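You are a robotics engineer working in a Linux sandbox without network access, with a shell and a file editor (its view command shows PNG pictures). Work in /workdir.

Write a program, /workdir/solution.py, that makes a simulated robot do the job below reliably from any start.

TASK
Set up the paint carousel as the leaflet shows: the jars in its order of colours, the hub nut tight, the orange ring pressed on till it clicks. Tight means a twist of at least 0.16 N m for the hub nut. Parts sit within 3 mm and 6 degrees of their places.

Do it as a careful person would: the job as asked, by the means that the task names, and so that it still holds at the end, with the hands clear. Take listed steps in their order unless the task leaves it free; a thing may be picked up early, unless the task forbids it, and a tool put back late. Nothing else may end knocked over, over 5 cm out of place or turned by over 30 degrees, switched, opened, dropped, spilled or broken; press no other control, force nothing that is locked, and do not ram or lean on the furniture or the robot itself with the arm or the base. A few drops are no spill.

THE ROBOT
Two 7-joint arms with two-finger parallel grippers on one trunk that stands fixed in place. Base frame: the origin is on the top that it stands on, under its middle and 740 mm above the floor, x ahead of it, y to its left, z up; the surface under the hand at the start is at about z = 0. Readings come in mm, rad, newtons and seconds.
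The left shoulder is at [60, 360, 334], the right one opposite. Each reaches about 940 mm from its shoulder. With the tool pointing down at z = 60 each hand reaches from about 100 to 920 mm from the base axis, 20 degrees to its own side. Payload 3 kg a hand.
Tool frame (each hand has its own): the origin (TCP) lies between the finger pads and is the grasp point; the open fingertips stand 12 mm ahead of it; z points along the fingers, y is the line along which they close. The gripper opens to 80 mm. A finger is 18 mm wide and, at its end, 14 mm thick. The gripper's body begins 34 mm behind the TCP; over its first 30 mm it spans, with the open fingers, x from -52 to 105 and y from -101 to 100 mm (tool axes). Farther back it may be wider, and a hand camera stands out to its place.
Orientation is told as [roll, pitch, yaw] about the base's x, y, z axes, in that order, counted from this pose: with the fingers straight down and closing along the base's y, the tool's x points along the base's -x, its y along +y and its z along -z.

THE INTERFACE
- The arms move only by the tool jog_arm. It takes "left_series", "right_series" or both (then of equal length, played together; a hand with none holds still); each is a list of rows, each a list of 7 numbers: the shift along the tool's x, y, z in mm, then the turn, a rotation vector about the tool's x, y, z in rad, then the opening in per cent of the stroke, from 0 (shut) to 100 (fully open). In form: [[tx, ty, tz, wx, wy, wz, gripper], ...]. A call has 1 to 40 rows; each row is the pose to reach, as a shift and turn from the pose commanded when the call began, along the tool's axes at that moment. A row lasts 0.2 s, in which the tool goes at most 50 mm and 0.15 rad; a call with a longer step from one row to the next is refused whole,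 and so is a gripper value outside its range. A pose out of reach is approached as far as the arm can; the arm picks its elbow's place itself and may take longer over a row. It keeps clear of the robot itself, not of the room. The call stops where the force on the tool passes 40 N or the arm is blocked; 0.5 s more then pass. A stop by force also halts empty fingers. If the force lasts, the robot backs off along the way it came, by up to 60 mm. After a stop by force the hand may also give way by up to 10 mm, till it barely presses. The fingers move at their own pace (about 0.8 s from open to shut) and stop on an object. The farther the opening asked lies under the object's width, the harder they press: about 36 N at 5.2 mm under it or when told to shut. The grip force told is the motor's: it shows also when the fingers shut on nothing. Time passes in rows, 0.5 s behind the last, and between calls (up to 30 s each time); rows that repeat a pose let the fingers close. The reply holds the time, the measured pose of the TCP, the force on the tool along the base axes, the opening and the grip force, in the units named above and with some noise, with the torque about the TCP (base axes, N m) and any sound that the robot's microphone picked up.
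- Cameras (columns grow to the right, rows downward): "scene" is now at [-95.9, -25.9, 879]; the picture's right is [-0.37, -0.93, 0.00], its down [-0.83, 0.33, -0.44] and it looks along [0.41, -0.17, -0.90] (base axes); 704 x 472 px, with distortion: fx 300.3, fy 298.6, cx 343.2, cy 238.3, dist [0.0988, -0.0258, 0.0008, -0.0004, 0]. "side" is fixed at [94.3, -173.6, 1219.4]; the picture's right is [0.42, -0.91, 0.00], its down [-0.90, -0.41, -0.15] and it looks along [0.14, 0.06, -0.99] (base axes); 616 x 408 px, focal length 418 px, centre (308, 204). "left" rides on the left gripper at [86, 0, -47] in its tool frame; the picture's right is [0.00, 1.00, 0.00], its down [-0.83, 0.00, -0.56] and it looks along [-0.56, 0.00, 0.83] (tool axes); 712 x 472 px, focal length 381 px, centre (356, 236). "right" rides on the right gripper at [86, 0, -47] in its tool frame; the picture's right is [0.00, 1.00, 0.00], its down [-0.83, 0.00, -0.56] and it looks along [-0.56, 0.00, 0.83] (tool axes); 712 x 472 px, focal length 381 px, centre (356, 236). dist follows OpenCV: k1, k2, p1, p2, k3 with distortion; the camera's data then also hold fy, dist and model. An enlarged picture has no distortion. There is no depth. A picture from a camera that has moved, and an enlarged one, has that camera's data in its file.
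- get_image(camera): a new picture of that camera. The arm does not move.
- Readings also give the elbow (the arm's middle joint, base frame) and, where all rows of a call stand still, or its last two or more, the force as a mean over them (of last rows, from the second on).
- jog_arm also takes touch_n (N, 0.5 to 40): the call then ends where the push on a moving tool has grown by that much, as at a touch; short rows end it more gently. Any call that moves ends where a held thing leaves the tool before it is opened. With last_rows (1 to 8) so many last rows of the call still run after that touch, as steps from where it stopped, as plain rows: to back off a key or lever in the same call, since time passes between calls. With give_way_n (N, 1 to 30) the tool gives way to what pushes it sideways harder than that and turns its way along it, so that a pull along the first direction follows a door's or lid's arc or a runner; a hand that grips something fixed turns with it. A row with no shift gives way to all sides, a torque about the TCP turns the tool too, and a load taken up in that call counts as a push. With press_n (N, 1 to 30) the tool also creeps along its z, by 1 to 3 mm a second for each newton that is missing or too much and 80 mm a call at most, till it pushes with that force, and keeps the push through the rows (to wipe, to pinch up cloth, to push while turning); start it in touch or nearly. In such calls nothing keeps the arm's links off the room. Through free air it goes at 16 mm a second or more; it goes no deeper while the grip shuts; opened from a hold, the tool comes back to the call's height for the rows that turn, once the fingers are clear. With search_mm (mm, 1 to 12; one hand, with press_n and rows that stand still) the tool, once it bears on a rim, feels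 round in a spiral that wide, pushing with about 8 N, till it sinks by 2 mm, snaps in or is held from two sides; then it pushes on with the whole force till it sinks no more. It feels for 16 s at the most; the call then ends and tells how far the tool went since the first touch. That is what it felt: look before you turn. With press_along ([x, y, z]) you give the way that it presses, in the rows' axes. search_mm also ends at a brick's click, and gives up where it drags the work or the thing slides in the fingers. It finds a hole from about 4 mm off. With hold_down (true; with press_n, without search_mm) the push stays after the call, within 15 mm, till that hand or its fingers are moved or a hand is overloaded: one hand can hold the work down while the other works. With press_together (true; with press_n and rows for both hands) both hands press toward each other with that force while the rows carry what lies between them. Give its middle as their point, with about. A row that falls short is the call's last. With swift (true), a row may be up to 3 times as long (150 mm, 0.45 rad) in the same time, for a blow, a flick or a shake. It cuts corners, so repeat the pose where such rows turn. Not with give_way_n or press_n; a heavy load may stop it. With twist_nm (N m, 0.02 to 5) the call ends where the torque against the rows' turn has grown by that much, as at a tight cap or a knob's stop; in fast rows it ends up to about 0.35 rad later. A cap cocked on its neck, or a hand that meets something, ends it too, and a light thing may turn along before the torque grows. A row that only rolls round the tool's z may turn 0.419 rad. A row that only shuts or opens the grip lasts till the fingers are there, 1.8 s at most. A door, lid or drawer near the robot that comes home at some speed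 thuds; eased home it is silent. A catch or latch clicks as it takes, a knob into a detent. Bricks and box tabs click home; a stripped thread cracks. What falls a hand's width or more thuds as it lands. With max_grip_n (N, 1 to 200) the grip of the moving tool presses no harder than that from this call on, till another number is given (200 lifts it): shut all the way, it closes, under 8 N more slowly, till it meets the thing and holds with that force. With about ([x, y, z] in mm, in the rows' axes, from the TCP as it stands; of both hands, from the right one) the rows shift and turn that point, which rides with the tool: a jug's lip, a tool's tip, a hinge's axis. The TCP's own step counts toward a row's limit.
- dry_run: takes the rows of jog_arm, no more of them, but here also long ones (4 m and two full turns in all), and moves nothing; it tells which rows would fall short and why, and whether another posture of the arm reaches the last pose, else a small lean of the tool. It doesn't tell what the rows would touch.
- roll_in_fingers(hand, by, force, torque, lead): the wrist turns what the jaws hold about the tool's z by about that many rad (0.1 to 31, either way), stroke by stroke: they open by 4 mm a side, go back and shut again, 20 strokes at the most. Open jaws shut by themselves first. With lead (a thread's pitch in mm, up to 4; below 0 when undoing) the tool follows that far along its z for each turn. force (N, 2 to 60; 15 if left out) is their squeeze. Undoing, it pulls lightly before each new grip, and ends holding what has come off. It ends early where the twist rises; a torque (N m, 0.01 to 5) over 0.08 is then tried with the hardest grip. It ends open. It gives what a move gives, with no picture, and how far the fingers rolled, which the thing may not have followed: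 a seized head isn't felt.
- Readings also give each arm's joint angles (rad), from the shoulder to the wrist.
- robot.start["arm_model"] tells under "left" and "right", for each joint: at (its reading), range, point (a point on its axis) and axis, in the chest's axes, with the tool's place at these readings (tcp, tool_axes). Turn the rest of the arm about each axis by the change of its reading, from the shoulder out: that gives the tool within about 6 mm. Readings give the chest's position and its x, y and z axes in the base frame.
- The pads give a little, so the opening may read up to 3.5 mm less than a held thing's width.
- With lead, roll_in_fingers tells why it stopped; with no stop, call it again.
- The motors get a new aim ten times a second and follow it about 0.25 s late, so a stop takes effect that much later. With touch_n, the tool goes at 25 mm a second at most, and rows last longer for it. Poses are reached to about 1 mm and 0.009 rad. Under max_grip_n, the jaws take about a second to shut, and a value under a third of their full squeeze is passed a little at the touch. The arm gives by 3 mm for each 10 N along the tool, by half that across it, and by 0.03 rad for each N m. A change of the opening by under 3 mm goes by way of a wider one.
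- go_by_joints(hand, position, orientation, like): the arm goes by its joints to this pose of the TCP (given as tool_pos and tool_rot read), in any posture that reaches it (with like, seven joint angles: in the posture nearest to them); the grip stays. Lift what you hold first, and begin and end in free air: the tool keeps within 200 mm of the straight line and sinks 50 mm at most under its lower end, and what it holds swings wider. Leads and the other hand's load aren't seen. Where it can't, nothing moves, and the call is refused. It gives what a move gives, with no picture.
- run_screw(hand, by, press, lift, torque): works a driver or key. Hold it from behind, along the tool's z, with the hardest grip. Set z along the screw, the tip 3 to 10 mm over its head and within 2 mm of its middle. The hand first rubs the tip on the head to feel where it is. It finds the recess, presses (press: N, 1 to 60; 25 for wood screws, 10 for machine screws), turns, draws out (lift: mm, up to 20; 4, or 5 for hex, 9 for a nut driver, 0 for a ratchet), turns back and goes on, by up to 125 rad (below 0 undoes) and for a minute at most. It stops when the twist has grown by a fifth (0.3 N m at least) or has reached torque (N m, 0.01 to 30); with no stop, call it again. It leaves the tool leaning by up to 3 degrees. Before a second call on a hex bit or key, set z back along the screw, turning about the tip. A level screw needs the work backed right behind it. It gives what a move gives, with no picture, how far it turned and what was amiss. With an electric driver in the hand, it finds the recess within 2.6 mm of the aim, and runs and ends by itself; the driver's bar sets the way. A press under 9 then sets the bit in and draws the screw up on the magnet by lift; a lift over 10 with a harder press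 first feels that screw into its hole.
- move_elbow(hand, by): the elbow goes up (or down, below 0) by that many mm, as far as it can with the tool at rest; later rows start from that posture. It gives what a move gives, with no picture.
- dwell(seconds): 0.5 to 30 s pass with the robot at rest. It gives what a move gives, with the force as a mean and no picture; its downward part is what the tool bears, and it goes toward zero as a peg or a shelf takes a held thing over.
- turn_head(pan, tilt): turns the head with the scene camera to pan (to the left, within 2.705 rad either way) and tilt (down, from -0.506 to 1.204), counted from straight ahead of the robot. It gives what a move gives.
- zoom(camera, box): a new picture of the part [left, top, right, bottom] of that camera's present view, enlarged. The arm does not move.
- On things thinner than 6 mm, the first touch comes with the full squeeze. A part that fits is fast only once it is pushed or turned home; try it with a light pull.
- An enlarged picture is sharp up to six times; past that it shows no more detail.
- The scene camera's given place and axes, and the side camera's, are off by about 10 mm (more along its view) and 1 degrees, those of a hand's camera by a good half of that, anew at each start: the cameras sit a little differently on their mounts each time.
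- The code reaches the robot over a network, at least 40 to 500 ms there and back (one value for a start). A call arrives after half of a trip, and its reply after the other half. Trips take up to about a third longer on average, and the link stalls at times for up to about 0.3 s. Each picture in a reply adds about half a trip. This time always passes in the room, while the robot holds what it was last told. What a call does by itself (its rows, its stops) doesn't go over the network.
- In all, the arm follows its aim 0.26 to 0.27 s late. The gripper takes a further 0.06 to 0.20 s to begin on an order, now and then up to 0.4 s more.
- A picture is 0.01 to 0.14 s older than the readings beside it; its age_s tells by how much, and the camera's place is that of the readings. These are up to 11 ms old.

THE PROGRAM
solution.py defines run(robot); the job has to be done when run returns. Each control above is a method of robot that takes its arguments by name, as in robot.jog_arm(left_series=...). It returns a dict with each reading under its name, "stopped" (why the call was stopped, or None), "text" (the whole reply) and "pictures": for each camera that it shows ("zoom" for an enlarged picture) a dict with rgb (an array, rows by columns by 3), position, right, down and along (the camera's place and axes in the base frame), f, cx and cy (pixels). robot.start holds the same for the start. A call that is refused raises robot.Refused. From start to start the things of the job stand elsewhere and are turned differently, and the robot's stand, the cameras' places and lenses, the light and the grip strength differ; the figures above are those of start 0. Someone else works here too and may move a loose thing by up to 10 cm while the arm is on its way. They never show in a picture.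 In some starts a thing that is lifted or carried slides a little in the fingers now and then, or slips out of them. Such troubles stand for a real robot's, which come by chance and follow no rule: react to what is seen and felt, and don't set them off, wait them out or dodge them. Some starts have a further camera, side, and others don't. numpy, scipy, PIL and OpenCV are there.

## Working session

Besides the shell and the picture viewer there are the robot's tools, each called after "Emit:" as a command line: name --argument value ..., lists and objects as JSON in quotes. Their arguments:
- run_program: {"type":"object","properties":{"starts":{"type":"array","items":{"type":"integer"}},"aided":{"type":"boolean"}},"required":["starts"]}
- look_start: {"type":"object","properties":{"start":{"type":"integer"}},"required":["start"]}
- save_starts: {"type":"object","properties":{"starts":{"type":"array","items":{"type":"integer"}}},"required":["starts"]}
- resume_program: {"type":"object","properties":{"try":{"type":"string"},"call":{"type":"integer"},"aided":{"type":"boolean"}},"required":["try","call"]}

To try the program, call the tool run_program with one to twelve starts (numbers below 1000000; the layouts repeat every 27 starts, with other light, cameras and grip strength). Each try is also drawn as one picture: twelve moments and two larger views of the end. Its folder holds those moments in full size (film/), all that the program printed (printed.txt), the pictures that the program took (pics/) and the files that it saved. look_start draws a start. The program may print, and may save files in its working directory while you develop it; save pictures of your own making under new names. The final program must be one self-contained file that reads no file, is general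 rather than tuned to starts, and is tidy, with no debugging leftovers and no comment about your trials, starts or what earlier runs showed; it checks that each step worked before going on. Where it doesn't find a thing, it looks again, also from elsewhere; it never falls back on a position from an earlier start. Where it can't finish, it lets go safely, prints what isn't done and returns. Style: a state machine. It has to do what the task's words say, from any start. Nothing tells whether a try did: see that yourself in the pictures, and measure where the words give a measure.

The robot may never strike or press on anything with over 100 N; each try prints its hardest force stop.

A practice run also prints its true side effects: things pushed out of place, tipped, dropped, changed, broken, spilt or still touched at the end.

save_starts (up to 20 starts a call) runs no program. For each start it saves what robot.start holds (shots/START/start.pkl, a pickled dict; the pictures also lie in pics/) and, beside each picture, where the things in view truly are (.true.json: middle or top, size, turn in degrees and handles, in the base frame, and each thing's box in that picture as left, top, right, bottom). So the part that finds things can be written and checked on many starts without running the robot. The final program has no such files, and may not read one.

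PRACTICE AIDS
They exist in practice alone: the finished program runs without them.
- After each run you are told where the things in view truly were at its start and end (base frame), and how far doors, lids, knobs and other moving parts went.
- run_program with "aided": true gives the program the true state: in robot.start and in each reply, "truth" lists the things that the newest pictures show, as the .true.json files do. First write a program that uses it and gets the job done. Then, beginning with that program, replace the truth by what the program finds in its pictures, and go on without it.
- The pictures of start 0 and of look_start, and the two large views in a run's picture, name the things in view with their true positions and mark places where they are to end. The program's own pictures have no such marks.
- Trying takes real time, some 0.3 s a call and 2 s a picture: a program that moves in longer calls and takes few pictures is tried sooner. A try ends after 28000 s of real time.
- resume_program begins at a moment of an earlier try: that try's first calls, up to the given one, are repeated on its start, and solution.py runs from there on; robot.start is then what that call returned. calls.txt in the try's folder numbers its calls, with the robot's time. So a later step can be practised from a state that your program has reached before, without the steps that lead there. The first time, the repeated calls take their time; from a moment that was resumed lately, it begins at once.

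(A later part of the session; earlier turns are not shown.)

Emit:
run_program --starts '[0,1,7,8]' --aided true

```text
start 0: the program ran to its end; ended at 1746 s after 1746 calls; force stops 0; side effects: none; picture: runs/030_start0/film.png
truly, at the start (base frame, mm): thrust bearing middle [94.0, -160.0, 6.0], turned 36.0 degrees; turntable middle [321.0, -549.0, 16.0], turned 112.0 degrees; red paint jar middle [86.0, 46.0, 21.0], turned 6.0 degrees; orange paint jar middle [241.0, 78.0, 21.0], turned -119.0 degrees; yellow paint jar middle [392.0, 331.0, 21.0], turned 142.0 degrees; green paint jar middle [301.0, 149.0, 21.0], turned 138.0 degrees; teal paint jar middle [438.0, 85.0, 21.0], turned 11.0 degrees; blue paint jar middle [361.0, 38.0, 21.0], turned -153.0 degrees; purple paint jar middle [325.0, -32.0, 21.0], turned -44.0 degrees; pink paint jar middle [482.0, -85.0, 21.0], turned -102.0 degrees; brown paint jar middle [170.0, 20.0, 21.0], turned 125.0 degrees; black paint jar middle [202.0, 152.0, 21.0], turned 160.0 degrees; grey paint jar middle [387.0, 245.0, 21.0], turned 169.0 degrees; white paint jar middle [216.0, -163.0, 21.0], turned 16.0 degrees; rinse cup middle [512.0, 5.0, 28.0], turned -110.0 degrees; brush scrubber middle [419.0, -37.0, 24.0], turned 84.0 degrees
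truly, at the end (base frame, mm): thrust bearing middle [320.0, -160.0, 51.0], turned 66.0 degrees; turntable middle [320.0, -160.0, 73.0], turned -91.0 degrees; red paint jar middle [232.0, -159.0, 83.0], turned 51.0 degrees; orange paint jar middle [243.0, -203.0, 83.0], turned -104.0 degrees; yellow paint jar middle [275.0, -236.0, 83.0], turned 142.0 degrees; green paint jar middle [318.0, -247.0, 83.0], turned 77.0 degrees; teal paint jar middle [362.0, -236.0, 83.0], turned -65.0 degrees; blue paint jar middle [396.0, -205.0, 83.0], turned 177.0 degrees; purple paint jar middle [408.0, -161.0, 83.0], turned -46.0 degrees; pink paint jar middle [396.0, -118.0, 83.0], turned -58.0 degrees; brown paint jar middle [366.0, -84.0, 83.0], turned 109.0 degrees; black paint jar middle [322.0, -72.0, 83.0], turned -156.0 degrees; grey paint jar middle [277.0, -84.0, 83.0], turned 153.0 degrees; white paint jar middle [245.0, -115.0, 83.0], turned -90.0 degrees; rinse cup middle [286.0, -334.0, 33.0], turned 58.0 degrees; brush scrubber middle [286.0, -336.0, 33.0], turned -66.0 degrees
left: ['ring'] {'nut': 1}

start 1: the program ran to its end; ended at 1143 s after 733 calls; force stops 0; side effects: none; picture: runs/030_start1/film.png
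truly, at the start (base frame, mm): thrust bearing middle [430.0, 76.0, 6.0], turned -38.0 degrees; turntable middle [286.0, -558.0, 16.0], turned 167.0 degrees; red paint jar middle [334.0, 183.0, 21.0], turned -21.0 degrees; orange paint jar middle [357.0, 92.0, 21.0], turned -25.0 degrees; yellow paint jar middle [550.0, -75.0, 21.0], turned 179.0 degrees; green paint jar middle [442.0, 153.0, 21.0], turned 31.0 degrees; teal paint jar middle [250.0, 119.0, 21.0], turned -156.0 degrees; blue paint jar middle [391.0, 5.0, 21.0], turned 88.0 degrees; purple paint jar middle [449.0, 253.0, 21.0], turned 166.0 degrees; pink paint jar middle [162.0, 85.0, 21.0], turned 121.0 degrees; brown paint jar middle [512.0, 248.0, 21.0], turned 15.0 degrees; black paint jar middle [252.0, -47.0, 21.0], turned -14.0 degrees; grey paint jar middle [100.0, 183.0, 21.0], turned -79.0 degrees; white paint jar middle [264.0, 20.0, 21.0], turned -155.0 degrees; rinse cup middle [149.0, 261.0, 28.0], turned -122.0 degrees; brush scrubber middle [273.0, 272.0, 24.0], turned 107.0 degrees
truly, at the end (base frame, mm): thrust bearing middle [371.0, -110.0, 51.0], turned 7.0 degrees; turntable middle [370.0, -110.0, 73.0], turned -91.0 degrees; red paint jar middle [281.0, -109.0, 83.0], turned -52.0 degrees; orange paint jar middle [294.0, -153.0, 83.0], turned -26.0 degrees; yellow paint jar middle [325.0, -185.0, 83.0], turned -92.0 degrees; green paint jar middle [369.0, -198.0, 83.0], turned -91.0 degrees; teal paint jar middle [412.0, -187.0, 83.0], turned 144.0 degrees; blue paint jar middle [445.0, -156.0, 83.0], turned -63.0 degrees; purple paint jar middle [458.0, -112.0, 83.0], turned 89.0 degrees; pink paint jar middle [446.0, -68.0, 83.0], turned 61.0 degrees; brown paint jar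 middle [415.0, -34.0, 83.0], turned 29.0 degrees; black paint jar middle [371.0, -22.0, 83.0], turned 30.0 degrees; grey paint jar middle [327.0, -33.0, 83.0], turned -155.0 degrees; white paint jar middle [294.0, -65.0, 83.0], turned -66.0 degrees; rinse cup middle [335.0, -286.0, 33.0], turned -90.0 degrees; brush scrubber middle [336.0, -285.0, 33.0], turned 48.0 degrees
left: [] {}

start 7: the program ran to its end; ended at 1310 s after 788 calls; force stops 0; side effects: none; picture: runs/030_start7/film.png
truly, at the start (base frame, mm): thrust bearing middle [512.0, -139.0, 6.0], turned 138.0 degrees; turntable middle [297.0, -441.0, 16.0], turned -157.0 degrees; red paint jar middle [551.0, 371.0, 21.0], turned 1.0 degrees; orange paint jar middle [408.0, 16.0, 21.0], turned -98.0 degrees; yellow paint jar middle [118.0, 221.0, 21.0], turned -95.0 degrees; green paint jar middle [529.0, 27.0, 21.0], turned 24.0 degrees; teal paint jar middle [244.0, 333.0, 21.0], turned 111.0 degrees; blue paint jar middle [194.0, 120.0, 21.0], turned 9.0 degrees; purple paint jar middle [109.0, -140.0, 21.0], turned 13.0 degrees; pink paint jar middle [407.0, 210.0, 21.0], turned 33.0 degrees; brown paint jar middle [589.0, 79.0, 21.0], turned 10.0 degrees; black paint jar middle [518.0, 255.0, 21.0], turned 169.0 degrees; grey paint jar middle [334.0, 140.0, 21.0], turned 69.0 degrees; white paint jar middle [509.0, -317.0, 21.0], turned -16.0 degrees; rinse cup middle [478.0, 101.0, 28.0], turned 11.0 degrees; brush scrubber middle [576.0, 205.0, 24.0], turned 0.0 degrees
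truly, at the end (base frame, mm): thrust bearing middle [370.0, -110.0, 51.0], turned 123.0 degrees; turntable middle [370.0, -110.0, 73.0], turned -90.0 degrees; red paint jar middle [283.0, -110.0, 83.0], turned -75.0 degrees; orange paint jar middle [294.0, -153.0, 83.0], turned -98.0 degrees; yellow paint jar middle [326.0, -185.0, 83.0], turned -110.0 degrees; green paint jar middle [369.0, -198.0, 83.0], turned 10.0 degrees; teal paint jar middle [413.0, -186.0, 83.0], turned 142.0 degrees; blue paint jar middle [446.0, -154.0, 83.0], turned -52.0 degrees; purple paint jar middle [457.0, -111.0, 83.0], turned 42.0 degrees; pink paint jar middle [447.0, -66.0, 83.0], turned 18.0 degrees; brown paint jar middle [415.0, -34.0, 83.0], turned -6.0 degrees; black paint jar middle [371.0, -23.0, 83.0], turned -162.0 degrees; grey paint jar middle [326.0, -33.0, 83.0], turned 38.0 degrees; white paint jar middle [295.0, -66.0, 83.0], turned -2.0 degrees; rinse cup middle [335.0, -286.0, 33.0], turned -139.0 degrees; brush scrubber middle [337.0, -284.0, 33.0], turned -74.0 degrees
left: [] {'ring': 1}

start 8: the program ran to its end; ended at 1853 s after 2000 calls; force stops 0; side effects: none; picture: runs/030_start8/film.png
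truly, at the start (base frame, mm): thrust bearing middle [41.0, -98.0, 6.0], turned 2.0 degrees; turntable middle [283.0, -536.0, 16.0], turned -76.0 degrees; red paint jar middle [427.0, -139.0, 21.0], turned 129.0 degrees; orange paint jar middle [249.0, 298.0, 21.0], turned -59.0 degrees; yellow paint jar middle [35.0, 223.0, 21.0], turned 145.0 degrees; green paint jar middle [455.0, 143.0, 21.0], turned -25.0 degrees; teal paint jar middle [288.0, 47.0, 21.0], turned -116.0 degrees; blue paint jar middle [433.0, -43.0, 21.0], turned -81.0 degrees; purple paint jar middle [31.0, 87.0, 21.0], turned -169.0 degrees; pink paint jar middle [405.0, 74.0, 21.0], turned 20.0 degrees; brown paint jar middle [259.0, 195.0, 21.0], turned 9.0 degrees; black paint jar middle [149.0, 67.0, 21.0], turned 153.0 degrees; grey paint jar middle [369.0, 185.0, 21.0], turned -62.0 degrees; white paint jar middle [219.0, -2.0, 21.0], turned -68.0 degrees; rinse cup middle [134.0, -154.0, 28.0], turned -114.0 degrees; brush scrubber middle [482.0, 321.0, 24.0], turned -159.0 degrees
truly, at the end (base frame, mm): thrust bearing middle [320.0, -160.0, 51.0], turned 61.0 degrees; turntable middle [320.0, -160.0, 73.0], turned -89.0 degrees; red paint jar middle [232.0, -162.0, 83.0], turned 158.0 degrees; orange paint jar middle [245.0, -206.0, 83.0], turned -59.0 degrees; yellow paint jar middle [278.0, -238.0, 83.0], turned -79.0 degrees; green paint jar middle [323.0, -249.0, 83.0], turned -144.0 degrees; teal paint jar middle [366.0, -235.0, 83.0], turned -173.0 degrees; blue paint jar middle [397.0, -203.0, 83.0], turned -109.0 degrees; purple paint jar middle [407.0, -159.0, 83.0], turned -152.0 degrees; pink paint jar middle [395.0, -115.0, 83.0], turned 22.0 degrees; brown paint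 jar middle [363.0, -84.0, 83.0], turned 25.0 degrees; black paint jar middle [318.0, -73.0, 83.0], turned 156.0 degrees; grey paint jar middle [275.0, -85.0, 83.0], turned 162.0 degrees; white paint jar middle [243.0, -119.0, 83.0], turned -98.0 degrees; rinse cup middle [285.0, -335.0, 33.0], turned 36.0 degrees; brush scrubber middle [280.0, 98.0, 24.0], turned 155.0 degrees
left: ['scrubber', 'ring'] {'turntable': 1, 'grey': 4, 'sponge': 1, 'cup': 1}
```

View /workdir/runs/030_start1/film.png

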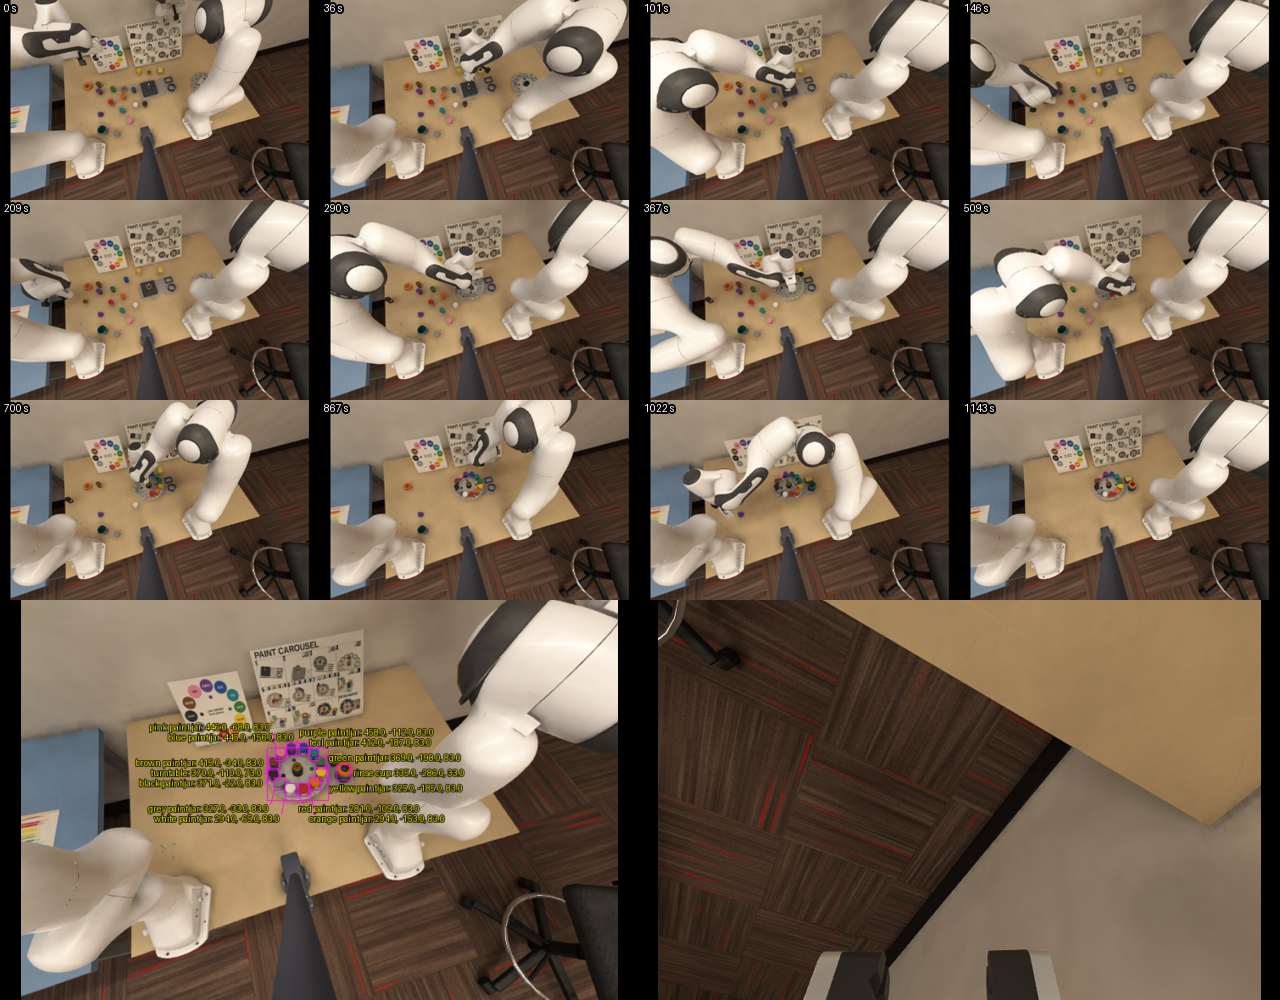

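```bash
cd /workdir; tail -48 runs/030_start1/log.txt | cut -c1-210
```

```text
    711 1102.6 jog l 2 {'max_grip_n': 30} [527.9, 333.5, 14.6] [0.0, 0.0, -1.045] F [-0.5, 0.8, -0.2] Mz 0.01 o 59.0 q3 0.003
    pic 103 left
   held [-0.08  0.   14.6 ] seen [-0.23  0.   14.91] (0.728, 125)
CARRY ring real 919
    713 1104.7 jog l 5  [527.6, 334.2, 76.1] [0.002, 0.0, -1.054] F [-0.1, -0.4, -0.1] Mz -0.02 o 59.0 q3 0.012
    714 1112.3 jog l 34  [336.6, -285.2, 127.2] [0.002, 0.002, 1.838] F [0.0, 0.6, -0.5] Mz -0.02 o 59.0 q3 0.62
ALIGN ring real 927
    pic 104 left
   slid 0.74 0.74 0.36 0.82 0.36
SNAP_ON ring real 929
    716 1115.1 jog l 5 {'touch_n': 4} [336.3, -285.1, 96.2] [0.001, 0.0, 1.829] F [0.2, 0.2, -0.8] Mz 0.0 o 59.0 q3 0.597
    717 1116.8 jog l 5 {'touch_n': 4} [335.0, -284.7, 79.4] [0.002, 0.0, 1.838] F [0.8, 0.9, -0.6] Mz -0.02 o 59.0 q3 0.583
    718 1119.1 jog l 8 {'touch_n': 4} [335.6, -285.7, 67.2] [0.002, 0.0, 1.838] F [0.1, 0.3, 0.3] Mz 0.01 o 59.0 q3 0.572 stopped in row 8 (left hand): the force on the tool changed by as much as was asked; the
    719 1121.4 jog l 8 {'press_n': 15} [335.1, -286.2, 65.8] [0.002, 0.003, 1.84] F [-2.6, 5.4, 13.3] Mz 0.06 o 58.9 q3 0.572 heard: snap
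RELEASE ring real 938
    720 1123.2 jog l 1  [335.0, -285.8, 65.8] [0.002, 0.003, 1.84] F [-0.1, 0.7, 0.0] Mz -0.01 o 74.2 q3 0.572
    721 1125.1 jog l 6  [336.7, -285.9, 119.7] [0.002, 0.003, 1.84] F [-0.4, 0.2, 0.3] Mz -0.03 o 74.2 q3 0.62
VERIFY ring real 940
    pic 105 left
   recognise ring [ 335.25 -285.56   51.  ] [ 0.13 -0.51  0.  ] 0.000 q 0.87 n 127 [-0.62  0.54 -0.64] 1.3881456
CHOOSE ring real 941
INSPECT ring real 941
    725 1127.4 jog l 4  [334.3, -284.1, 185.9] [0.002, 0.003, 1.84] F [0.0, 0.2, 0.2] Mz 0.01 o 74.2 q3 0.675
    726 1131.2 go_ l 0  [370.9, -168.0, 268.5] [0.0, 0.351, -2.093] F [0.4, 0.8, -0.5] Mz -0.03 o 74.2 q3 -0.089
    727 1132.3 jog l 1  [371.0, -168.0, 268.6] [0.0, 0.351, -2.093] F [-0.9, -0.2, -0.5] Mz 0.0 o 80.0 q3 -0.089
    pic 106 left
    730 1135.7 go_ l 0  [371.2, -170.7, 268.4] [0.0, 0.349, 2.618] F [0.2, -0.4, -0.3] Mz 0.01 o 80.0 q3 0.283
    pic 107 left
   carousel -0.97 deg q 0.63 n 2436
   recognise nut [ 369.55 -110.     89.  ] [-0.58  0.05  0.  ] 0.000 q 0.71 n 178 [ 0.14  0.07 -0.77] 1.6466497
   recognise red [ 281.03 -108.56   62.  ] [-0.83  0.18  0.  ] 0.000 q 0.71 n 256 [-0.91  0.79  0.21] 1.1854749
   recognise orange [ 293.   -152.94   62.  ] [ 0.09 -0.01  0.  ] 0.000 q 0.60 n 248 [-0.38  0.5  -0.32] 1.2073874
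   recognise yellow [ 324.32 -185.5    62.  ] [-0.25  0.19  0.  ] 0.000 q 0.60 n 251 [ 0.1   0.04 -0.82] 0.10388559
   recognise green [ 368.28 -198.63   62.  ] [-0.08 -0.4   0.  ] 0.000 q 0.68 n 240 [-0.42 -0.68 -0.29] 0.60883826
   recognise teal [ 412.   -187.45   62.  ] [-0.55 -0.27  0.  ] 0.000 q 0.68 n 188 [-0.33 -1.01  0.29] 0.4194871
   recognise blue [ 444.1  -156.31   62.  ] [-1.2  -0.79  0.  ] 0.000 q 0.66 n 235 [-0.68 -0.47  0.83] 0.33849573
   recognise purple [ 457.27 -111.55   62.  ] [-0.57  0.18  0.  ] 0.000 q 0.59 n 240 [-0.79  0.23  0.86] 0.09574549
   recognise pink [446.02 -68.62  62.  ] [-0.78 -1.08  0.  ] 0.000 q 0.65 n 238 [-0.18  0.37  0.43] 0.38167894
   recognise brown [414.51 -34.82  62.  ] [-0.63 -0.04  0.  ] 0.000 q 0.53 n 233 [-0.53  0.14  0.07] 1.6938082
   recognise black [370.65 -21.22  62.  ] [-0.69  1.03  0.  ] 0.000 q 0.57 n 224 [-0.63 -0.12  0.26] 2.0320337
   recognise grey [327.29 -32.92  62.  ] [0.13 0.37 0.  ] 0.000 q 0.62 n 239 [-0.26 -0.11  0.26] 0.22272338
   recognise white [293.83 -64.83  62.  ] [-0.57  0.12  0.  ] 0.000 q 0.62 n 256 [ 0.21 -0.11  0.22] 0.43708196
   recognise sponge [ 409.92 -283.97    5.  ] [-0.2   1.08  0.  ] 0.009 q 0.82 n 136 [-0.05  0.01 -0.55] 0.76195127
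   recognise ring [ 334.97 -285.79   51.  ] [-0.15 -0.75  0.  ] 0.000 q 0.75 n 259 [-0.42  0.48 -0.44] 0.72563
FINISH ring real 951
    732 1143.2 go_ l 0  [301.7, 779.1, 409.7] [0.0, -0.004, 1.051] F [0.3, 0.2, 0.1] Mz 0.0 o 80.0 q3 0.014
All parts are in their places.
END calls 732 dry 199 real 953
```

```bash
cd /workdir && grep -n -E '^[A-Za-z]' runs/030_start0/log.txt | grep -v -E 'APPROACH|GRASP|CARRY|ALIGN|SEAT|RELEASE|VERIFY|CHOOSE' | awk -F: '{printf "%s:%s | ", $1,$2$3}' | sed 's/ real//g' | cut -c1-2500; echo; grep -E "TROUBLE" -B3 runs/030_start0/log.txt runs/030_start7/log.txt | cut -c1-220
```

```text
1:WAKE None 0 | 5:SURVEY None 3 | 15:CALIBRATE None 29 | 31:LOCATE None 53 | 34:PLAN bearing 99 | 66:PLAN purple 129 | 87:SET_DOWN purple 148 | 98:PLAN white 156 | 119:SET_DOWN white 178 | 130:PLAN sponge 188 | 152:SET_DOWN sponge 210 | 163:PLAN turntable 220 | 197:PLAN nut 261 | 211:nut the fingers did not close on it | 212:RECOVER nut 273 | 214:SEARCH nut 274 | 237:PLAN nut 307 | 259:THREAD nut 330 | 305:TIGHTEN nut 424 | 318:PLAN red 433 | 320:PLAN red 434 | 342:SET_DOWN red 457 | 353:PLAN red 465 | 381:PLAN red 484 | 401:SET_DOWN red 503 | 412:PLAN red 511 | 449:PLAN orange 539 | 484:PLAN yellow 564 | 519:PLAN green 591 | 554:PLAN teal 618 | 589:PLAN blue 645 | 624:PLAN purple 673 | 659:PLAN pink 703 | 694:PLAN brown 728 | 729:PLAN black 757 | 768:PLAN grey 791 | 803:PLAN white 821 | 840:PLAN sponge 855 | 844:PLAN sponge 856 | 866:SET_DOWN sponge 882 | 877:PLAN sponge 891 | 912:PLAN cup 922 | 949:PLAN scrubber 969 | 982:PLAN ring 1001 | 1062:PLAN ring 1081 | 1083:SET_DOWN ring 1101 | 1094:PLAN ring 1110 | 1174:PLAN ring 1179 | 1195:SET_DOWN ring 1199 | 1206:PLAN ring 1207 | 1286:PLAN ring 1289 | 1307:SET_DOWN ring 1307 | 1318:PLAN ring 1317 | 1398:PLAN ring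 1391 | 1418:SET_DOWN ring 1410 | 1429:PLAN ring 1418 | 1511:PLAN ring 1498 | 1531:SET_DOWN ring 1517 | 1542:PLAN ring 1525 | 1621:PLAN ring 1595 | 1641:SET_DOWN ring 1612 | 1652:PLAN ring 1620 | 1732:PLAN ring 1700 | 1753:SET_DOWN ring 1720 | 1764:PLAN ring 1730 | 1843:PLAN ring 1804 | 1863:SET_DOWN ring 1824 | 1874:PLAN ring 1832 | 1956:ring no arm can take it to its place | 1957:FINISH ring 1918 | 1959:Not done ring | 1960:END calls 1746 dry 1025 1920 | 

runs/030_start0/log.txt-    167 281.2 jog r 5 {'touch_n': 4} [455.3, -324.5, 31.2] [-0.002, 0.003, 2.621] F [-0.1, -0.5, -0.5] Mz -0.03 o 56.5 q3 -0.003
runs/030_start0/log.txt-    168 283.6 jog r 8 {'touch_n': 4} [455.5, -325.0, 18.4] [0.0, -0.002, 2.616] F [0.2, 0.2, -0.2] Mz -0.02 o 56.5 q3 0.002
runs/030_start0/log.txt-    169 286.3 jog r 2 {'max_grip_n': 25} [455.5, -325.0, 18.4] [0.0, -0.002, 2.616] F [0.7, 0.3, 0.2] Mz 0.01 o 0.1 q3 0.002
runs/030_start0/log.txt:  TROUBLE the fingers did not close on it
--
runs/030_start7/log.txt-    763 1269.2 jog l 5 {'touch_n': 4} [334.6, -284.7, 96.5] [0.003, 0.0, 1.829] F [-0.6, 0.2, -0.4] Mz -0.02 o 59.8 q3 0.81
runs/030_start7/log.txt-    764 1271.0 jog l 5 {'touch_n': 4} [336.2, -285.4, 78.9] [0.0, -0.009, 1.838] F [-0.2, -0.9, -0.4] Mz 0.0 o 59.8 q3 0.789
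runs/030_start7/log.txt-    765 1272.9 jog l 8 {'touch_n': 4} [336.3, -285.5, 75.6] [0.0, -0.005, 1.838] F [0.5, -0.4, 0.0] Mz 0.0 o 59.8 q3 0.785 stopped in row 5 (left hand): the force on the tool changed by as much as
runs/030_start7/log.txt:  TROUBLE it does not sit on the cup's rim
```

```bash
cd /workdir && sed -n '982,1000p;1055,1063p' runs/030_start0/log.txt | cut -c1-260; sed -n '197,204p;214,236p' runs/030_start0/log.txt | cut -c1-200 | grep -v -E ' (jog|go_) '; grep -A22 "TROUBLE" runs/030_start7/log.txt | cut -c1-200; grep -B14 TROUBLE runs/030_start7/log.txt | cut -c1-200 | head -11
```

```text
PLAN ring real 1001
   offers 0.0  [('left', 24, 5.9)]
    737 1181.1 jog l 4  [285.2, -335.0, 185.6] [0.0, -0.005, 1.836] F [0.9, 0.0, -1.1] Mz 0.0 o 26.4 q3 1.391
    738 1184.7 go_ l 0  [471.5, 226.6, 184.8] [-0.003, 0.0, -1.31] F [0.4, -0.5, 0.2] Mz 0.0 o 26.4 q3 0.089
    dry 9 fall short: row 7 (row 7: the arm would meet the other arm; short by 11.0 mm and 0.052 rad; another posture of the arm reaches the last pose)
    dry 11 fall short: row 9 (row 9: the arm would meet the other arm; short by 12.0 mm and 0.017 rad; another posture of the arm reaches the last pose)
    dry 9 fall short: row 7, 8, 9 (row 7: the arm would meet the other arm; short by 48.0 mm and 0.192 rad; another posture of the arm reaches the last pose)
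    dry 11 fall short: row 9, 10, 11 (row 9: the arm would meet the other arm; short by 46.0 mm and 0.052 rad; another posture of the arm reaches the last pose)
    dry 9 fall short: row 8 (row 8: the arm would meet the other arm; short by 8.0 mm and 0.0 rad; another posture of the arm reaches the last pose)
    dry 11 fall short: row 10 (row 10: the arm would meet the other arm; short by 27.0 mm and 0.0 rad; another posture of the arm reaches the last pose)
    dry 9 fall short: row 7 (row 7: the arm would meet the other arm; short by 11.0 mm and 0.052 rad; another posture of the arm reaches the last pose)
    dry 11 fall short: row 9 (row 9: the arm would meet the other arm; short by 12.0 mm and 0.017 rad; another posture of the arm reaches the last pose)
    dry 9 fall short: row 7, 8, 9 (row 7: the arm would meet the other arm; short by 48.0 mm and 0.175 rad; another posture of the arm reaches the last pose)
    dry 11 fall short: row 9, 10, 11 (row 9: the arm would meet the other arm; short by 45.0 mm and 0.052 rad; another posture of the arm reaches the last pose)
    dry 9 fall short: row 8 (row 8: the arm would meet the other arm; short by 19.0 mm and 0.0 rad; another posture of the arm reaches the last pose)
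    dry 11 fall short: row 10 (row 10: the arm would meet the other arm; short by 29.0 mm and 0.0 rad; another posture of the arm reaches the last pose)
    dry 1 fall short: row 1 (row 1: the arm would meet the other arm; short by 89.0 mm and 0.436 rad; another posture of the arm reaches the last pose)
    dry 9 fall short: row 8 (row 8: the arm would meet the other arm; short by 56.0 mm and 0.0 rad; another posture of the arm reaches the last pose)
    dry 11 fall short: row 9 (row 9: the arm would meet the other arm; short by 23.0 mm and 0.035 rad; another posture of the arm reaches the last pose)
    dry 10 fall short: row 9 (row 9: the arm would meet the other arm; short by 29.0 mm and 0.0 rad; another posture of the arm reaches the last pose)
    dry 9 fall short: row 7 (row 7: the arm would meet the other arm; short by 8.0 mm and 0.035 rad; another posture of the arm reaches the last pose)
    dry 11 fall short: row 9 (row 9: the arm would meet the other arm; short by 11.0 mm and 0.017 rad; another posture of the arm reaches the last pose)
    dry 9 fall short: row 7, 8, 9 (row 7: the arm would meet the other arm; short by 47.0 mm and 0.157 rad; another posture of the arm reaches the last pose)
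    dry 11 fall short: row 9, 10, 11 (row 9: the arm would meet the other arm; short by 45.0 mm and 0.052 rad; another posture of the arm reaches the last pose)
    dry 9 fall short: row 8 (row 8: the arm would meet the other arm; short by 19.0 mm and 0.0 rad; another posture of the arm reaches the last pose)
    dry 11 fall short: row 10 (row 10: the arm would meet the other arm; short by 48.0 mm and 0.0 rad; another posture of the arm reaches the last pose)
PLAN ring real 1081
   offers 0.0 aside [('left', 24, 3.2), ('right', 24, 4.1)]
PLAN nut real 261
   offers 0.0  [('left', 12, 6.6), ('right', 12, 4.9)]
APPROACH nut real 266
    pic 30 right
   recognise nut [ 455.12 -324.47    0.  ] [ 0.67 -0.18  0.  ] 0.000 q 0.78 n 86 [-0.03  0.12 -0.75] 1.2722992
SEARCH nut real 274
    pic 31 right
    pic 32 right
   recognise nut [ 317.3  -156.93   89.  ] [-2.72  3.28  0.  ] 0.000 q 0.21 n 91 [ 0.19 -0.12  0.21] 4.3102174
   parts {'pink': [482.0, -85.0], 'sponge': [461.0, -419.0], 'nut': [495.0, -368.0]}
    pic 33 right
    pic 34 right
    pic 35 right
    pic 36 right
    pic 37 right
    pic 38 right
   examine [(0.0, 0.0, 0.0, 0.71), (3.14, 0.0, 0.23, 0.24), (1.57, 0.0, 2.68, 0.21), (1.57, 0.0, 2.85, 0.2), (1.57, 0.0, -1.6, 0.2), (0.02, -0.0, 2.14, 0.66), (0.03, 0.0, 2.23, 0.65), (0.03, 0.0, 2.31
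   best [ 494.89 -367.88    9.  ] [0. 0. 1.] q 0.71 share 1.00
CHOOSE nut real 307
  TROUBLE it does not sit on the cup's rim
ring: it does not sit on the cup's rim
RECOVER ring real 1020
    766 1276.1 jog l 3 {'touch_n': 12} [335.5, -283.3, 128.2] [0.0, -0.005, 1.838] F [0.5, -0.6, -0.6] Mz 0.04 o 59.8 q3 0.838
ALIGN ring real 1022
    pic 105 left
   slid 0.56 0.56 0.21 0.69 0.30
SNAP_ON ring real 1024
    768 1279.3 jog l 5 {'touch_n': 4} [335.1, -284.5, 95.1] [-0.005, 0.005, 1.829] F [-0.7, -1.1, -0.3] Mz 0.02 o 59.8 q3 0.801
    769 1281.2 jog l 5 {'touch_n': 4} [334.8, -285.5, 79.9] [0.005, 0.002, 1.84] F [-0.3, 0.3, -0.3] Mz 0.03 o 59.8 q3 0.787
    770 1283.8 jog l 8 {'touch_n': 4} [335.9, -285.8, 67.7] [0.002, -0.009, 1.831] F [0.1, -1.4, 1.2] Mz -0.02 o 59.8 q3 0.773 stopped in row 8 (left hand): the force on the tool changed by as much as
    771 1286.3 jog l 8 {'press_n': 15} [335.7, -286.6, 66.2] [0.004, -0.004, 1.833] F [-2.1, 4.1, 14.4] Mz 0.07 o 59.8 q3 0.771 heard: snap
RELEASE ring real 1032
    772 1288.0 jog l 1  [335.7, -286.3, 66.2] [0.004, -0.005, 1.833] F [-0.1, 1.2, -0.3] Mz -0.02 o 73.6 q3 0.771
    773 1290.1 jog l 6  [335.6, -286.1, 121.3] [0.004, -0.004, 1.833] F [0.3, -0.2, 0.2] Mz -0.02 o 73.6 q3 0.826
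VERIFY ring real 1035
    pic 106 left
   recognise ring [ 335.99 -285.13   51.  ] [ 0.54 -0.3   0.  ] 0.000 q 0.82 n 126 [-0.67  0.53 -0.66] 1.6414126
CHOOSE ring real 1036
INSPECT ring real 1036
    777 1293.3 jog l 4  [336.7, -285.0, 184.0] [0.004, -0.004, 1.833] F [-0.2, 0.3, 0.0] Mz 0.02 o 73.6 q3 0.883
    778 1297.1 go_ l 0  [371.3, -168.1, 268.7] [0.0, 0.348, -2.093] F [0.5, 0.1, 0.4] Mz -0.01 o 73.6 q3 -0.087
    779 1298.4 jog l 1  [371.4, -168.1, 268.5] [0.0, 0.349, -2.094] F [-0.2, 0.7, -0.4] Mz 0.0 o 79.7 q3 -0.086
    757 1252.2 jog l 2 {'max_grip_n': 30} [337.6, 362.9, 15.1] [0.007, -0.002, -1.569] F [-0.3, -0.1, 0.0] Mz -0.03 o 59.8 q3 2.103
    pic 103 left
   held [ 0.01  0.   15.1 ] seen [-1.61  0.   15.34] (0.7027027027027027, 111)
CARRY ring real 1001
    759 1254.7 jog l 5  [340.0, 363.7, 75.6] [-0.002, 0.0, -1.569] F [-0.5, 0.7, -0.4] Mz 0.02 o 59.8 q3 1.674
    760 1263.4 jog l 39  [405.8, -135.3, 202.0] [-0.002, 0.0, 2.054] F [-0.1, 0.0, -0.3] Mz -0.01 o 59.8 q3 1.012
    761 1266.1 jog l 9  [335.5, -284.5, 126.8] [0.002, 0.0, 1.829] F [-0.2, 0.0, 0.4] Mz -0.01 o 59.8 q3 0.843
ALIGN ring real 1013
    pic 104 left
   slid 0.62 0.59 0.22 0.72 0.33
SNAP_ON ring real 1014
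```

```bash
cd /workdir && cat dev/selfc.py dev/kin0.py; sed -n '912,935p;949,970p' runs/030_start0/log.txt | cut -c1-170 | grep -E "dry|go_|jog l [0-9]{2}"
```

```text
exec(open('dev/base0.py').read()); exec(open('dev/kin0.py').read())
np.set_printoptions(precision=2,suppress=True,linewidth=200)
st=pickle.load(open('shots/0/start.pkl','rb')); K={h:Kin(st,h) for h in('left','right')}
def unit(v): return v/np.linalg.norm(v,axis=-1,keepdims=True)
def balls(k,q):
    p,R,P,A=k.fk(q); s=-k.side
    S,U,E,W,F=P[:,1],P[:,2],P[:,3],P[:,4],P[:,6]; a2=A[:,1]*s;a4=A[:,3]*s;a6=A[:,5]*s; f=A[:,4]*s; z=R[:,:,2]; up=np.array([0,0,1.])
    near=[(S-up*170,60),(S-up*110-a2*20,60),(S-up*50-a2*55,58),(S-a2*75,57),(S,57),(S+a2*75,57),(S+.2*(U-S)+a2*55,58),(S+.4*(U-S)+a2*15,60),(S+.6*(U-S),58)]
    mid=[(S+.8*(U-S),58),(E+a4*55,57),(E-a4*55,57),(W-f*290,58),(W-f*220,56),(W-f*165+a6*35,48)]
    far=[(W-f*110+a6*80,32),(W-f*60+a6*85,36),(W+a6*75,55),(W,54),(F-z*115,52),(F-z*75,48),(F-z*35,48)]
    far+=[(p+R@np.array([x,y,zz]),r) for x,y,zz,r in [(0,y,zz,26) for y in(-76,-38,0,38,76) for zz in(-58,-85)]+[(82,0,-55,24),(45,0,-65,24),(-28,0,-60,24),(0,45,-12,14),(0,-45,-12,14)]]
    f=lambda L:(np.stack([c for c,r in L],1),np.array([r for c,r in L]))
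    return f(near),f(mid),f(far)
def gap(a,b):
    d=np.linalg.norm(a[0][:,:,None]-b[0][:,None],axis=-1)-a[1][:,None]-b[1]; d=d.reshape(len(d),-1); return d.min(1),np.unravel_index(d.argmin(1),(len(a[1]),len(b[1])))
S=pickle.load(open('runs/009_start0/S.pkl','rb'))
for s in S:
    h=s['h']; o='left' if h=='right' else 'right'
    n,m,f=balls(K[h],np.array([s['q']])); no,mo,fo=balls(K[o],np.array([s['qo']]))
    pole=(np.array([[[-7-.183*(z-104),0,z] for z in range(104,900,20)]]),np.full(40,14.))
    b0=lambda sg:(np.array([[[60,sg*360,70],[0,sg*360,60],[-30,sg*360,50]]]),np.array([75,85,80.]))
    cat=lambda *a:(np.concatenate([x[0] for x in a],1),np.concatenate([x[1] for x in a]))
    g=[gap(f,n),gap(cat(m,f),pole),gap(f,b0(K[h].side)),gap(cat(m,f),cat(no,mo,b0(K[o].side)))]
    if h=='right' or 'other' in str(s['why']): print(h[0],np.round(s['p']),[(int(x[0][0]),int(x[1][0][0]),int(x[1][1][0])) for x in g],'other' if 'other' in str(s['why']) else 'body' if 'body' in str(s['why']) else 'joint')
def skew_rot(axis, q):
    K=np.array([[0,-axis[2],axis[1]],[axis[2],0,-axis[0]],[-axis[1],axis[0],0]])
    return np.eye(3)+np.sin(q)[:,None,None]*K+(1-np.cos(q))[:,None,None]*(K@K)
class Kin:
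    def __init__(s,start,h):
        m=start['arm_model'][h]; c=np.array(start['chest position'])
        s.at=np.array(m['at']); s.lo,s.hi=np.array(m['range']).T
        s.pt=np.array(m['point'])+c; s.ax=np.array(m['axis'],float); s.ax/=np.linalg.norm(s.ax,axis=1)[:,None]
        s.tcp=np.array(m['tcp'])+c; s.Rt=np.array(m['tool_axes']).T; s.side=1 if h=='left' else -1
    def fk(s,q):
        q=np.atleast_2d(q); n=len(q); R=np.tile(np.eye(3),(n,1,1)); t=np.zeros((n,3)); P=[];A=[]
        for j in range(7):
            P.append(R@s.pt[j]+t); A.append(R@s.ax[j])
            R=R@skew_rot(s.ax[j],q[:,j]-s.at[j]); t=P[-1]-R@s.pt[j]
        return R@s.tcp+t,R@s.Rt,np.stack(P,1),np.stack(A,1)
    def ik(s,p,R,q3,q=None,it=25):
        p=np.atleast_2d(p).astype(float); R=R.reshape(-1,3,3); n=len(p)
        if q is None:
            az=-s.side*np.arctan2(p[:,1]-s.pt[0,1],p[:,0]-s.pt[0,0])
            q=np.tile([0,0.1,0,2.2,0,0.85,0.],(n,1)); q[:,0]=az-q3; q[:,2]=q3
            _,R1,_,_=s.fk(q); D=R1.transpose(0,2,1)@R
            a=np.arctan2(D[:,1,0]-D[:,0,1],D[:,0,0]+D[:,1,1])*np.sign(s.ax[6]@s.Rt[:,2])
            mid=(s.lo[6]+s.hi[6])/2; q[:,6]=(a-mid+np.pi)%(2*np.pi)-np.pi+mid
        q=q.copy(); free=[0,1,3,4,5,6]
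        for i in range(it):
            p1,R1,P,A=s.fk(q)
            e=np.concatenate([(p-p1)/300,Rot.from_matrix(R@R1.transpose(0,2,1)).as_rotvec()],1)
            J=np.concatenate([np.cross(A,p1[:,None]-P)/300,A],2)[:,free].transpose(0,2,1)
            d=np.linalg.solve(J.transpose(0,2,1)@J+1e-3*np.eye(6),(J.transpose(0,2,1)@e[:,:,None]))[:,:,0]
            d*=np.minimum(1,0.5/np.maximum(np.abs(d).max(1),1e-9))[:,None]
            q[:,free]+=d; q=np.clip(q,s.lo,s.hi)
        ok=(np.linalg.norm(e[:,:3],axis=1)*300<1)&(np.linalg.norm(e[:,3:],axis=1)<0.005)
        return q,ok
def jgo(b,h,p,rpy,q3s=(0,-.4,.4,-.8,.8,-1.2,1.2)):
    k=Kin(b.r.start,h); R=rot_of(rpy); n=len(q3s)
    q,ok=k.ik(np.tile(p,(n,1)),np.tile(R,(n,1,1)),np.array(q3s))
    for qi in q[ok]:
        try:
            t0=b.last['clock']
            r=b.call('go_by_joints',hand=h,position=[float(x) for x in p],orientation=[float(x) for x in rpy],like=[float(x) for x in qi])
            print('  like',np.round(qi,2),'got',r[h+'_joint angles'],'err',np.round(np.array(r[h+'_tool_pos'])-p,1),'dt',round(r['clock']-t0,1))
            return r
        except b.r.Refused as e: print('  refused',np.round(qi,2),e)
    print('  NO WAY',h,p,rpy,ok)
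def jview(b,h,P,dist,yaw,pitch=0,size=None,tag=''):
    R=rot_of([0,pitch,yaw]); c=np.array(P,float)-dist*(R@np.array([-.5627,0,.8267]))
    p=c-R@np.array([86,0,-47.])
    if jgo(b,h,p,[0,pitch,yaw]) is None: return
    rd=b.call('dwell',seconds=0.5)
    r=b.call('get_image',camera=h) if size is None else b.zoom_at(h,P,size)
    pic=list(r['pictures'].values())[0]
    b.log.append(dict(hand=h,tag=tag,pic=pic,truth=r.get('truth'),read={k:v for k,v in rd.items() if k not in('pictures','text')}))
    pickle.dump(b.log,open('log.pkl','wb'))
    dry 1 fall short: row 1 (row 1: joint 7 at its end (1 is at the shoulder); short by 281.0 mm and 1.763 rad; another posture of the arm reaches the last pose)
    dry 1 fall short: row 1 (row 1: joint 7 at its end (1 is at the shoulder); short by 287.0 mm and 1.763 rad; another posture of the arm reaches the last pose)
    688 1087.7 go_ l 0  [512.1, 5.7, 185.5] [-0.002, -0.002, -0.785] F [1.0, 0.1, 0.0] Mz 0.0 o 48.1 q3 0.005
    699 1109.9 jog l 35  [284.8, -334.9, 112.5] [-0.002, -0.003, 2.1] F [-0.2, 0.6, -0.9] Mz 0.0 o 52.8 q3 1.281
    714 1146.3 go_ l 0  [419.2, -37.1, 185.5] [-0.001, -0.004, -1.827] F [-0.2, 0.3, 0.4] Mz 0.02 o 66.2 q3 0.065
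    725 1167.3 jog l 28  [282.7, -334.8, 135.0] [-0.007, -0.002, 1.827] F [-0.7, 0.4, -0.7] Mz 0.0 o 10.9 q3 1.347
```

```bash
cd /workdir && grep -n -E '^[A-Za-z]' runs/030_start8/log.txt | grep -v -E 'APPROACH|GRASP|CARRY|ALIGN|SEAT|RELEASE|VERIFY|CHOOSE|RECOVER' | awk -F: '{printf "%s:%s | ", $1,$2$3}' | sed 's/ real//g' | cut -c1-2500; echo; grep -E "TROUBLE" -B3 runs/030_start8/log.txt | cut -c1-200
```

```text
1:WAKE None 0 | 5:SURVEY None 3 | 16:CALIBRATE None 30 | 32:LOCATE None 54 | 35:PLAN bearing 98 | 96:PLAN nut 151 | 127:SET_DOWN nut 177 | 138:PLAN red 187 | 159:SET_DOWN red 208 | 170:PLAN sponge 215 | 191:SET_DOWN sponge 235 | 202:PLAN turntable 243 | 217:turntable the right arm fell short of its aim | 220:SEARCH turntable 254 | 230:PLAN turntable 262 | 265:PLAN nut 296 | 287:THREAD nut 317 | 334:TIGHTEN nut 418 | 346:PLAN red 427 | 381:PLAN orange 454 | 383:PLAN orange 454 | 408:SET_DOWN orange 476 | 419:PLAN orange 483 | 457:PLAN yellow 509 | 459:PLAN yellow 509 | 502:SET_DOWN yellow 543 | 513:PLAN yellow 550 | 550:PLAN green 578 | 585:PLAN teal 603 | 620:PLAN blue 629 | 655:PLAN purple 657 | 721:PLAN pink 713 | 756:PLAN brown 738 | 795:PLAN black 769 | 831:PLAN grey 804 | 850:grey the right arm was stopped | 853:SEARCH grey 823 | 876:PLAN grey 849 | 948:grey the right arm was stopped | 951:SEARCH grey 908 | 971:PLAN grey 933 | 989:grey the right arm was stopped | 992:SEARCH grey 949 | 1013:PLAN grey 971 | 1030:grey the right arm was stopped | 1033:SEARCH grey 985 | 1054:PLAN grey 1009 | 1088:PLAN white 1036 | 1128:PLAN sponge 1067 | 1140:sponge the fingers met something on their way down | 1143:SEARCH sponge 1075 | 1165:PLAN sponge 1103 | 1202:PLAN cup 1143 | 1225:cup the left arm fell short of its aim | 1243:PLAN scrubber 1182 | 1322:PLAN scrubber 1263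 | 1342:SET_DOWN scrubber 1280 | 1353:PLAN scrubber 1287 | 1432:PLAN scrubber 1353 | 1452:SET_DOWN scrubber 1368 | 1463:PLAN scrubber 1375 | 1542:PLAN scrubber 1444 | 1562:SET_DOWN scrubber 1460 | 1573:PLAN scrubber 1468 | 1652:PLAN scrubber 1530 | 1672:SET_DOWN scrubber 1546 | 1683:PLAN scrubber 1553 | 1762:PLAN scrubber 1615 | 1782:SET_DOWN scrubber 1630 | 1793:PLAN scrubber 1637 | 1872:PLAN scrubber 1700 | 1892:SET_DOWN scrubber 1717 | 1903:PLAN scrubber 1728 | 1982:PLAN scrubber 1795 | 2002:SET_DOWN scrubber 1811 | 2013:PLAN scrubber 1818 | 2092:PLAN scrubber 1887 | 2112:SET_DOWN scrubber 1903 | 2123:PLAN scrubber 1910 | 2202:scrubber no arm can take it to its place | 2203:FINISH scrubber 1976 | 2205:Not done scrubber, ring | 2206:END calls 1985 dry 1156 1978 | 

   recognise turntable [ 282.75 -535.66    0.  ] [0.05 1.01 0.  ] 0.001 q 0.76 n 460 None False
GRASP turntable real 253
    186 268.1 jog r 5 {'touch_n': 4} [282.4, -536.3, 76.2] [0.0, 0.0, 0.511] F [0.0, -0.1, 0.3] Mz 0.03 o 64.1 q3 -1.318 right hand out of reach, approached as far as the arm can: row 2 (row 2: the ar
  TROUBLE the right arm fell short of its aim
--
CARRY grey real 818
    657 956.1 jog r 5  [370.4, 186.7, 96.4] [0.0, 0.002, 1.838] F [-0.2, -0.2, -0.7] Mz 0.02 o 34.6 q3 0.024
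    658 959.1 jog r 17  [308.9, 12.3, 184.4] [0.007, -0.011, 0.852] F [0.6, 0.3, 0.9] Mz 0.0 o 2.4 q3 -0.04 heard: thud stopped in row 12 (right hand): the held thing left the tool; the commanded pose
  TROUBLE the right arm was stopped: stopped in row 12 (right hand): the held thing left the tool; the commanded pose is now the measured one
--
CARRY grey real 904
    741 1038.9 jog r 5  [307.8, 166.7, 77.6] [0.0, -0.302, -1.178] F [0.6, -0.6, -0.2] Mz 0.01 o 34.5 q3 -0.927
    742 1041.1 jog r 39  [412.5, 157.2, 183.8] [-0.026, -0.251, -1.067] F [0.8, -0.7, 0.0] Mz -0.02 o 1.9 q3 -1.056 stopped in row 8 (right hand): the held thing left the tool; the commanded pose is n
  TROUBLE the right arm was stopped: stopped in row 8 (right hand): the held thing left the tool; the commanded pose is now the measured one
--
CARRY grey real 945
    776 1085.1 jog r 5  [337.9, 162.6, 97.3] [-0.005, 0.002, 1.69] F [0.5, -0.2, -0.7] Mz -0.01 o 35.2 q3 -0.028
    777 1088.2 jog r 16  [293.8, -20.1, 186.2] [0.0, -0.002, 0.656] F [0.0, -1.1, -0.1] Mz 0.06 o 0.4 q3 -0.152 heard: thud stopped in row 13 (right hand): the held thing left the tool; the commanded 
  TROUBLE the right arm was stopped: stopped in row 13 (right hand): the held thing left the tool; the commanded pose is now the measured one
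--
   held [ 1.85  0.   34.9 ] seen [ 1.94  0.   35.73] (0.5641025641025641, 78)
CARRY grey real 982
    811 1130.8 jog r 5  [301.2, 87.8, 95.7] [0.002, -0.003, 1.752] F [0.1, 0.4, 0.4] Mz 0.01 o 3.3 q3 0.026 stopped in row 5 (right hand): the held thing left the tool; the commanded pose is now the m
  TROUBLE the right arm was stopped: stopped in row 5 (right hand): the held thing left the tool; the commanded pose is now the measured one
--
GRASP sponge real 1073
    892 1238.8 jog l 5 {'touch_n': 4} [420.3, 391.7, 54.5] [0.0, -0.002, -2.614] F [0.3, 1.5, 1.0] Mz -0.01 o 59.9 q3 -0.038
    893 1240.6 jog l 5 {'touch_n': 4} [420.2, 391.1, 38.3] [0.0, -0.002, -2.623] F [0.5, -0.6, 0.6] Mz 0.02 o 59.9 q3 -0.021 stopped in row 5 (left hand): the force on the tool changed by as much as w
  TROUBLE the fingers met something on their way down
--
    957 1345.0 jog l 5  [133.4, -152.6, 107.1] [0.004, 0.0, -0.523] F [-0.2, 1.1, 0.6] Mz -0.02 o 52.6 q3 -0.038
    958 1353.5 jog l 39  [411.5, 63.1, 231.6] [0.002, -0.002, -2.598] F [-0.2, -0.3, 0.7] Mz 0.01 o 52.6 q3 -0.613
    959 1361.2 jog l 28  [289.6, -318.3, 185.4] [-0.005, 0.002, 2.114] F [-0.4, 0.0, -0.7] Mz -0.04 o 52.6 q3 0.81 left hand out of reach, approached as far as the arm can: row 24 (row 24: the arm wou
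  TROUBLE the left arm fell short of its aim
```

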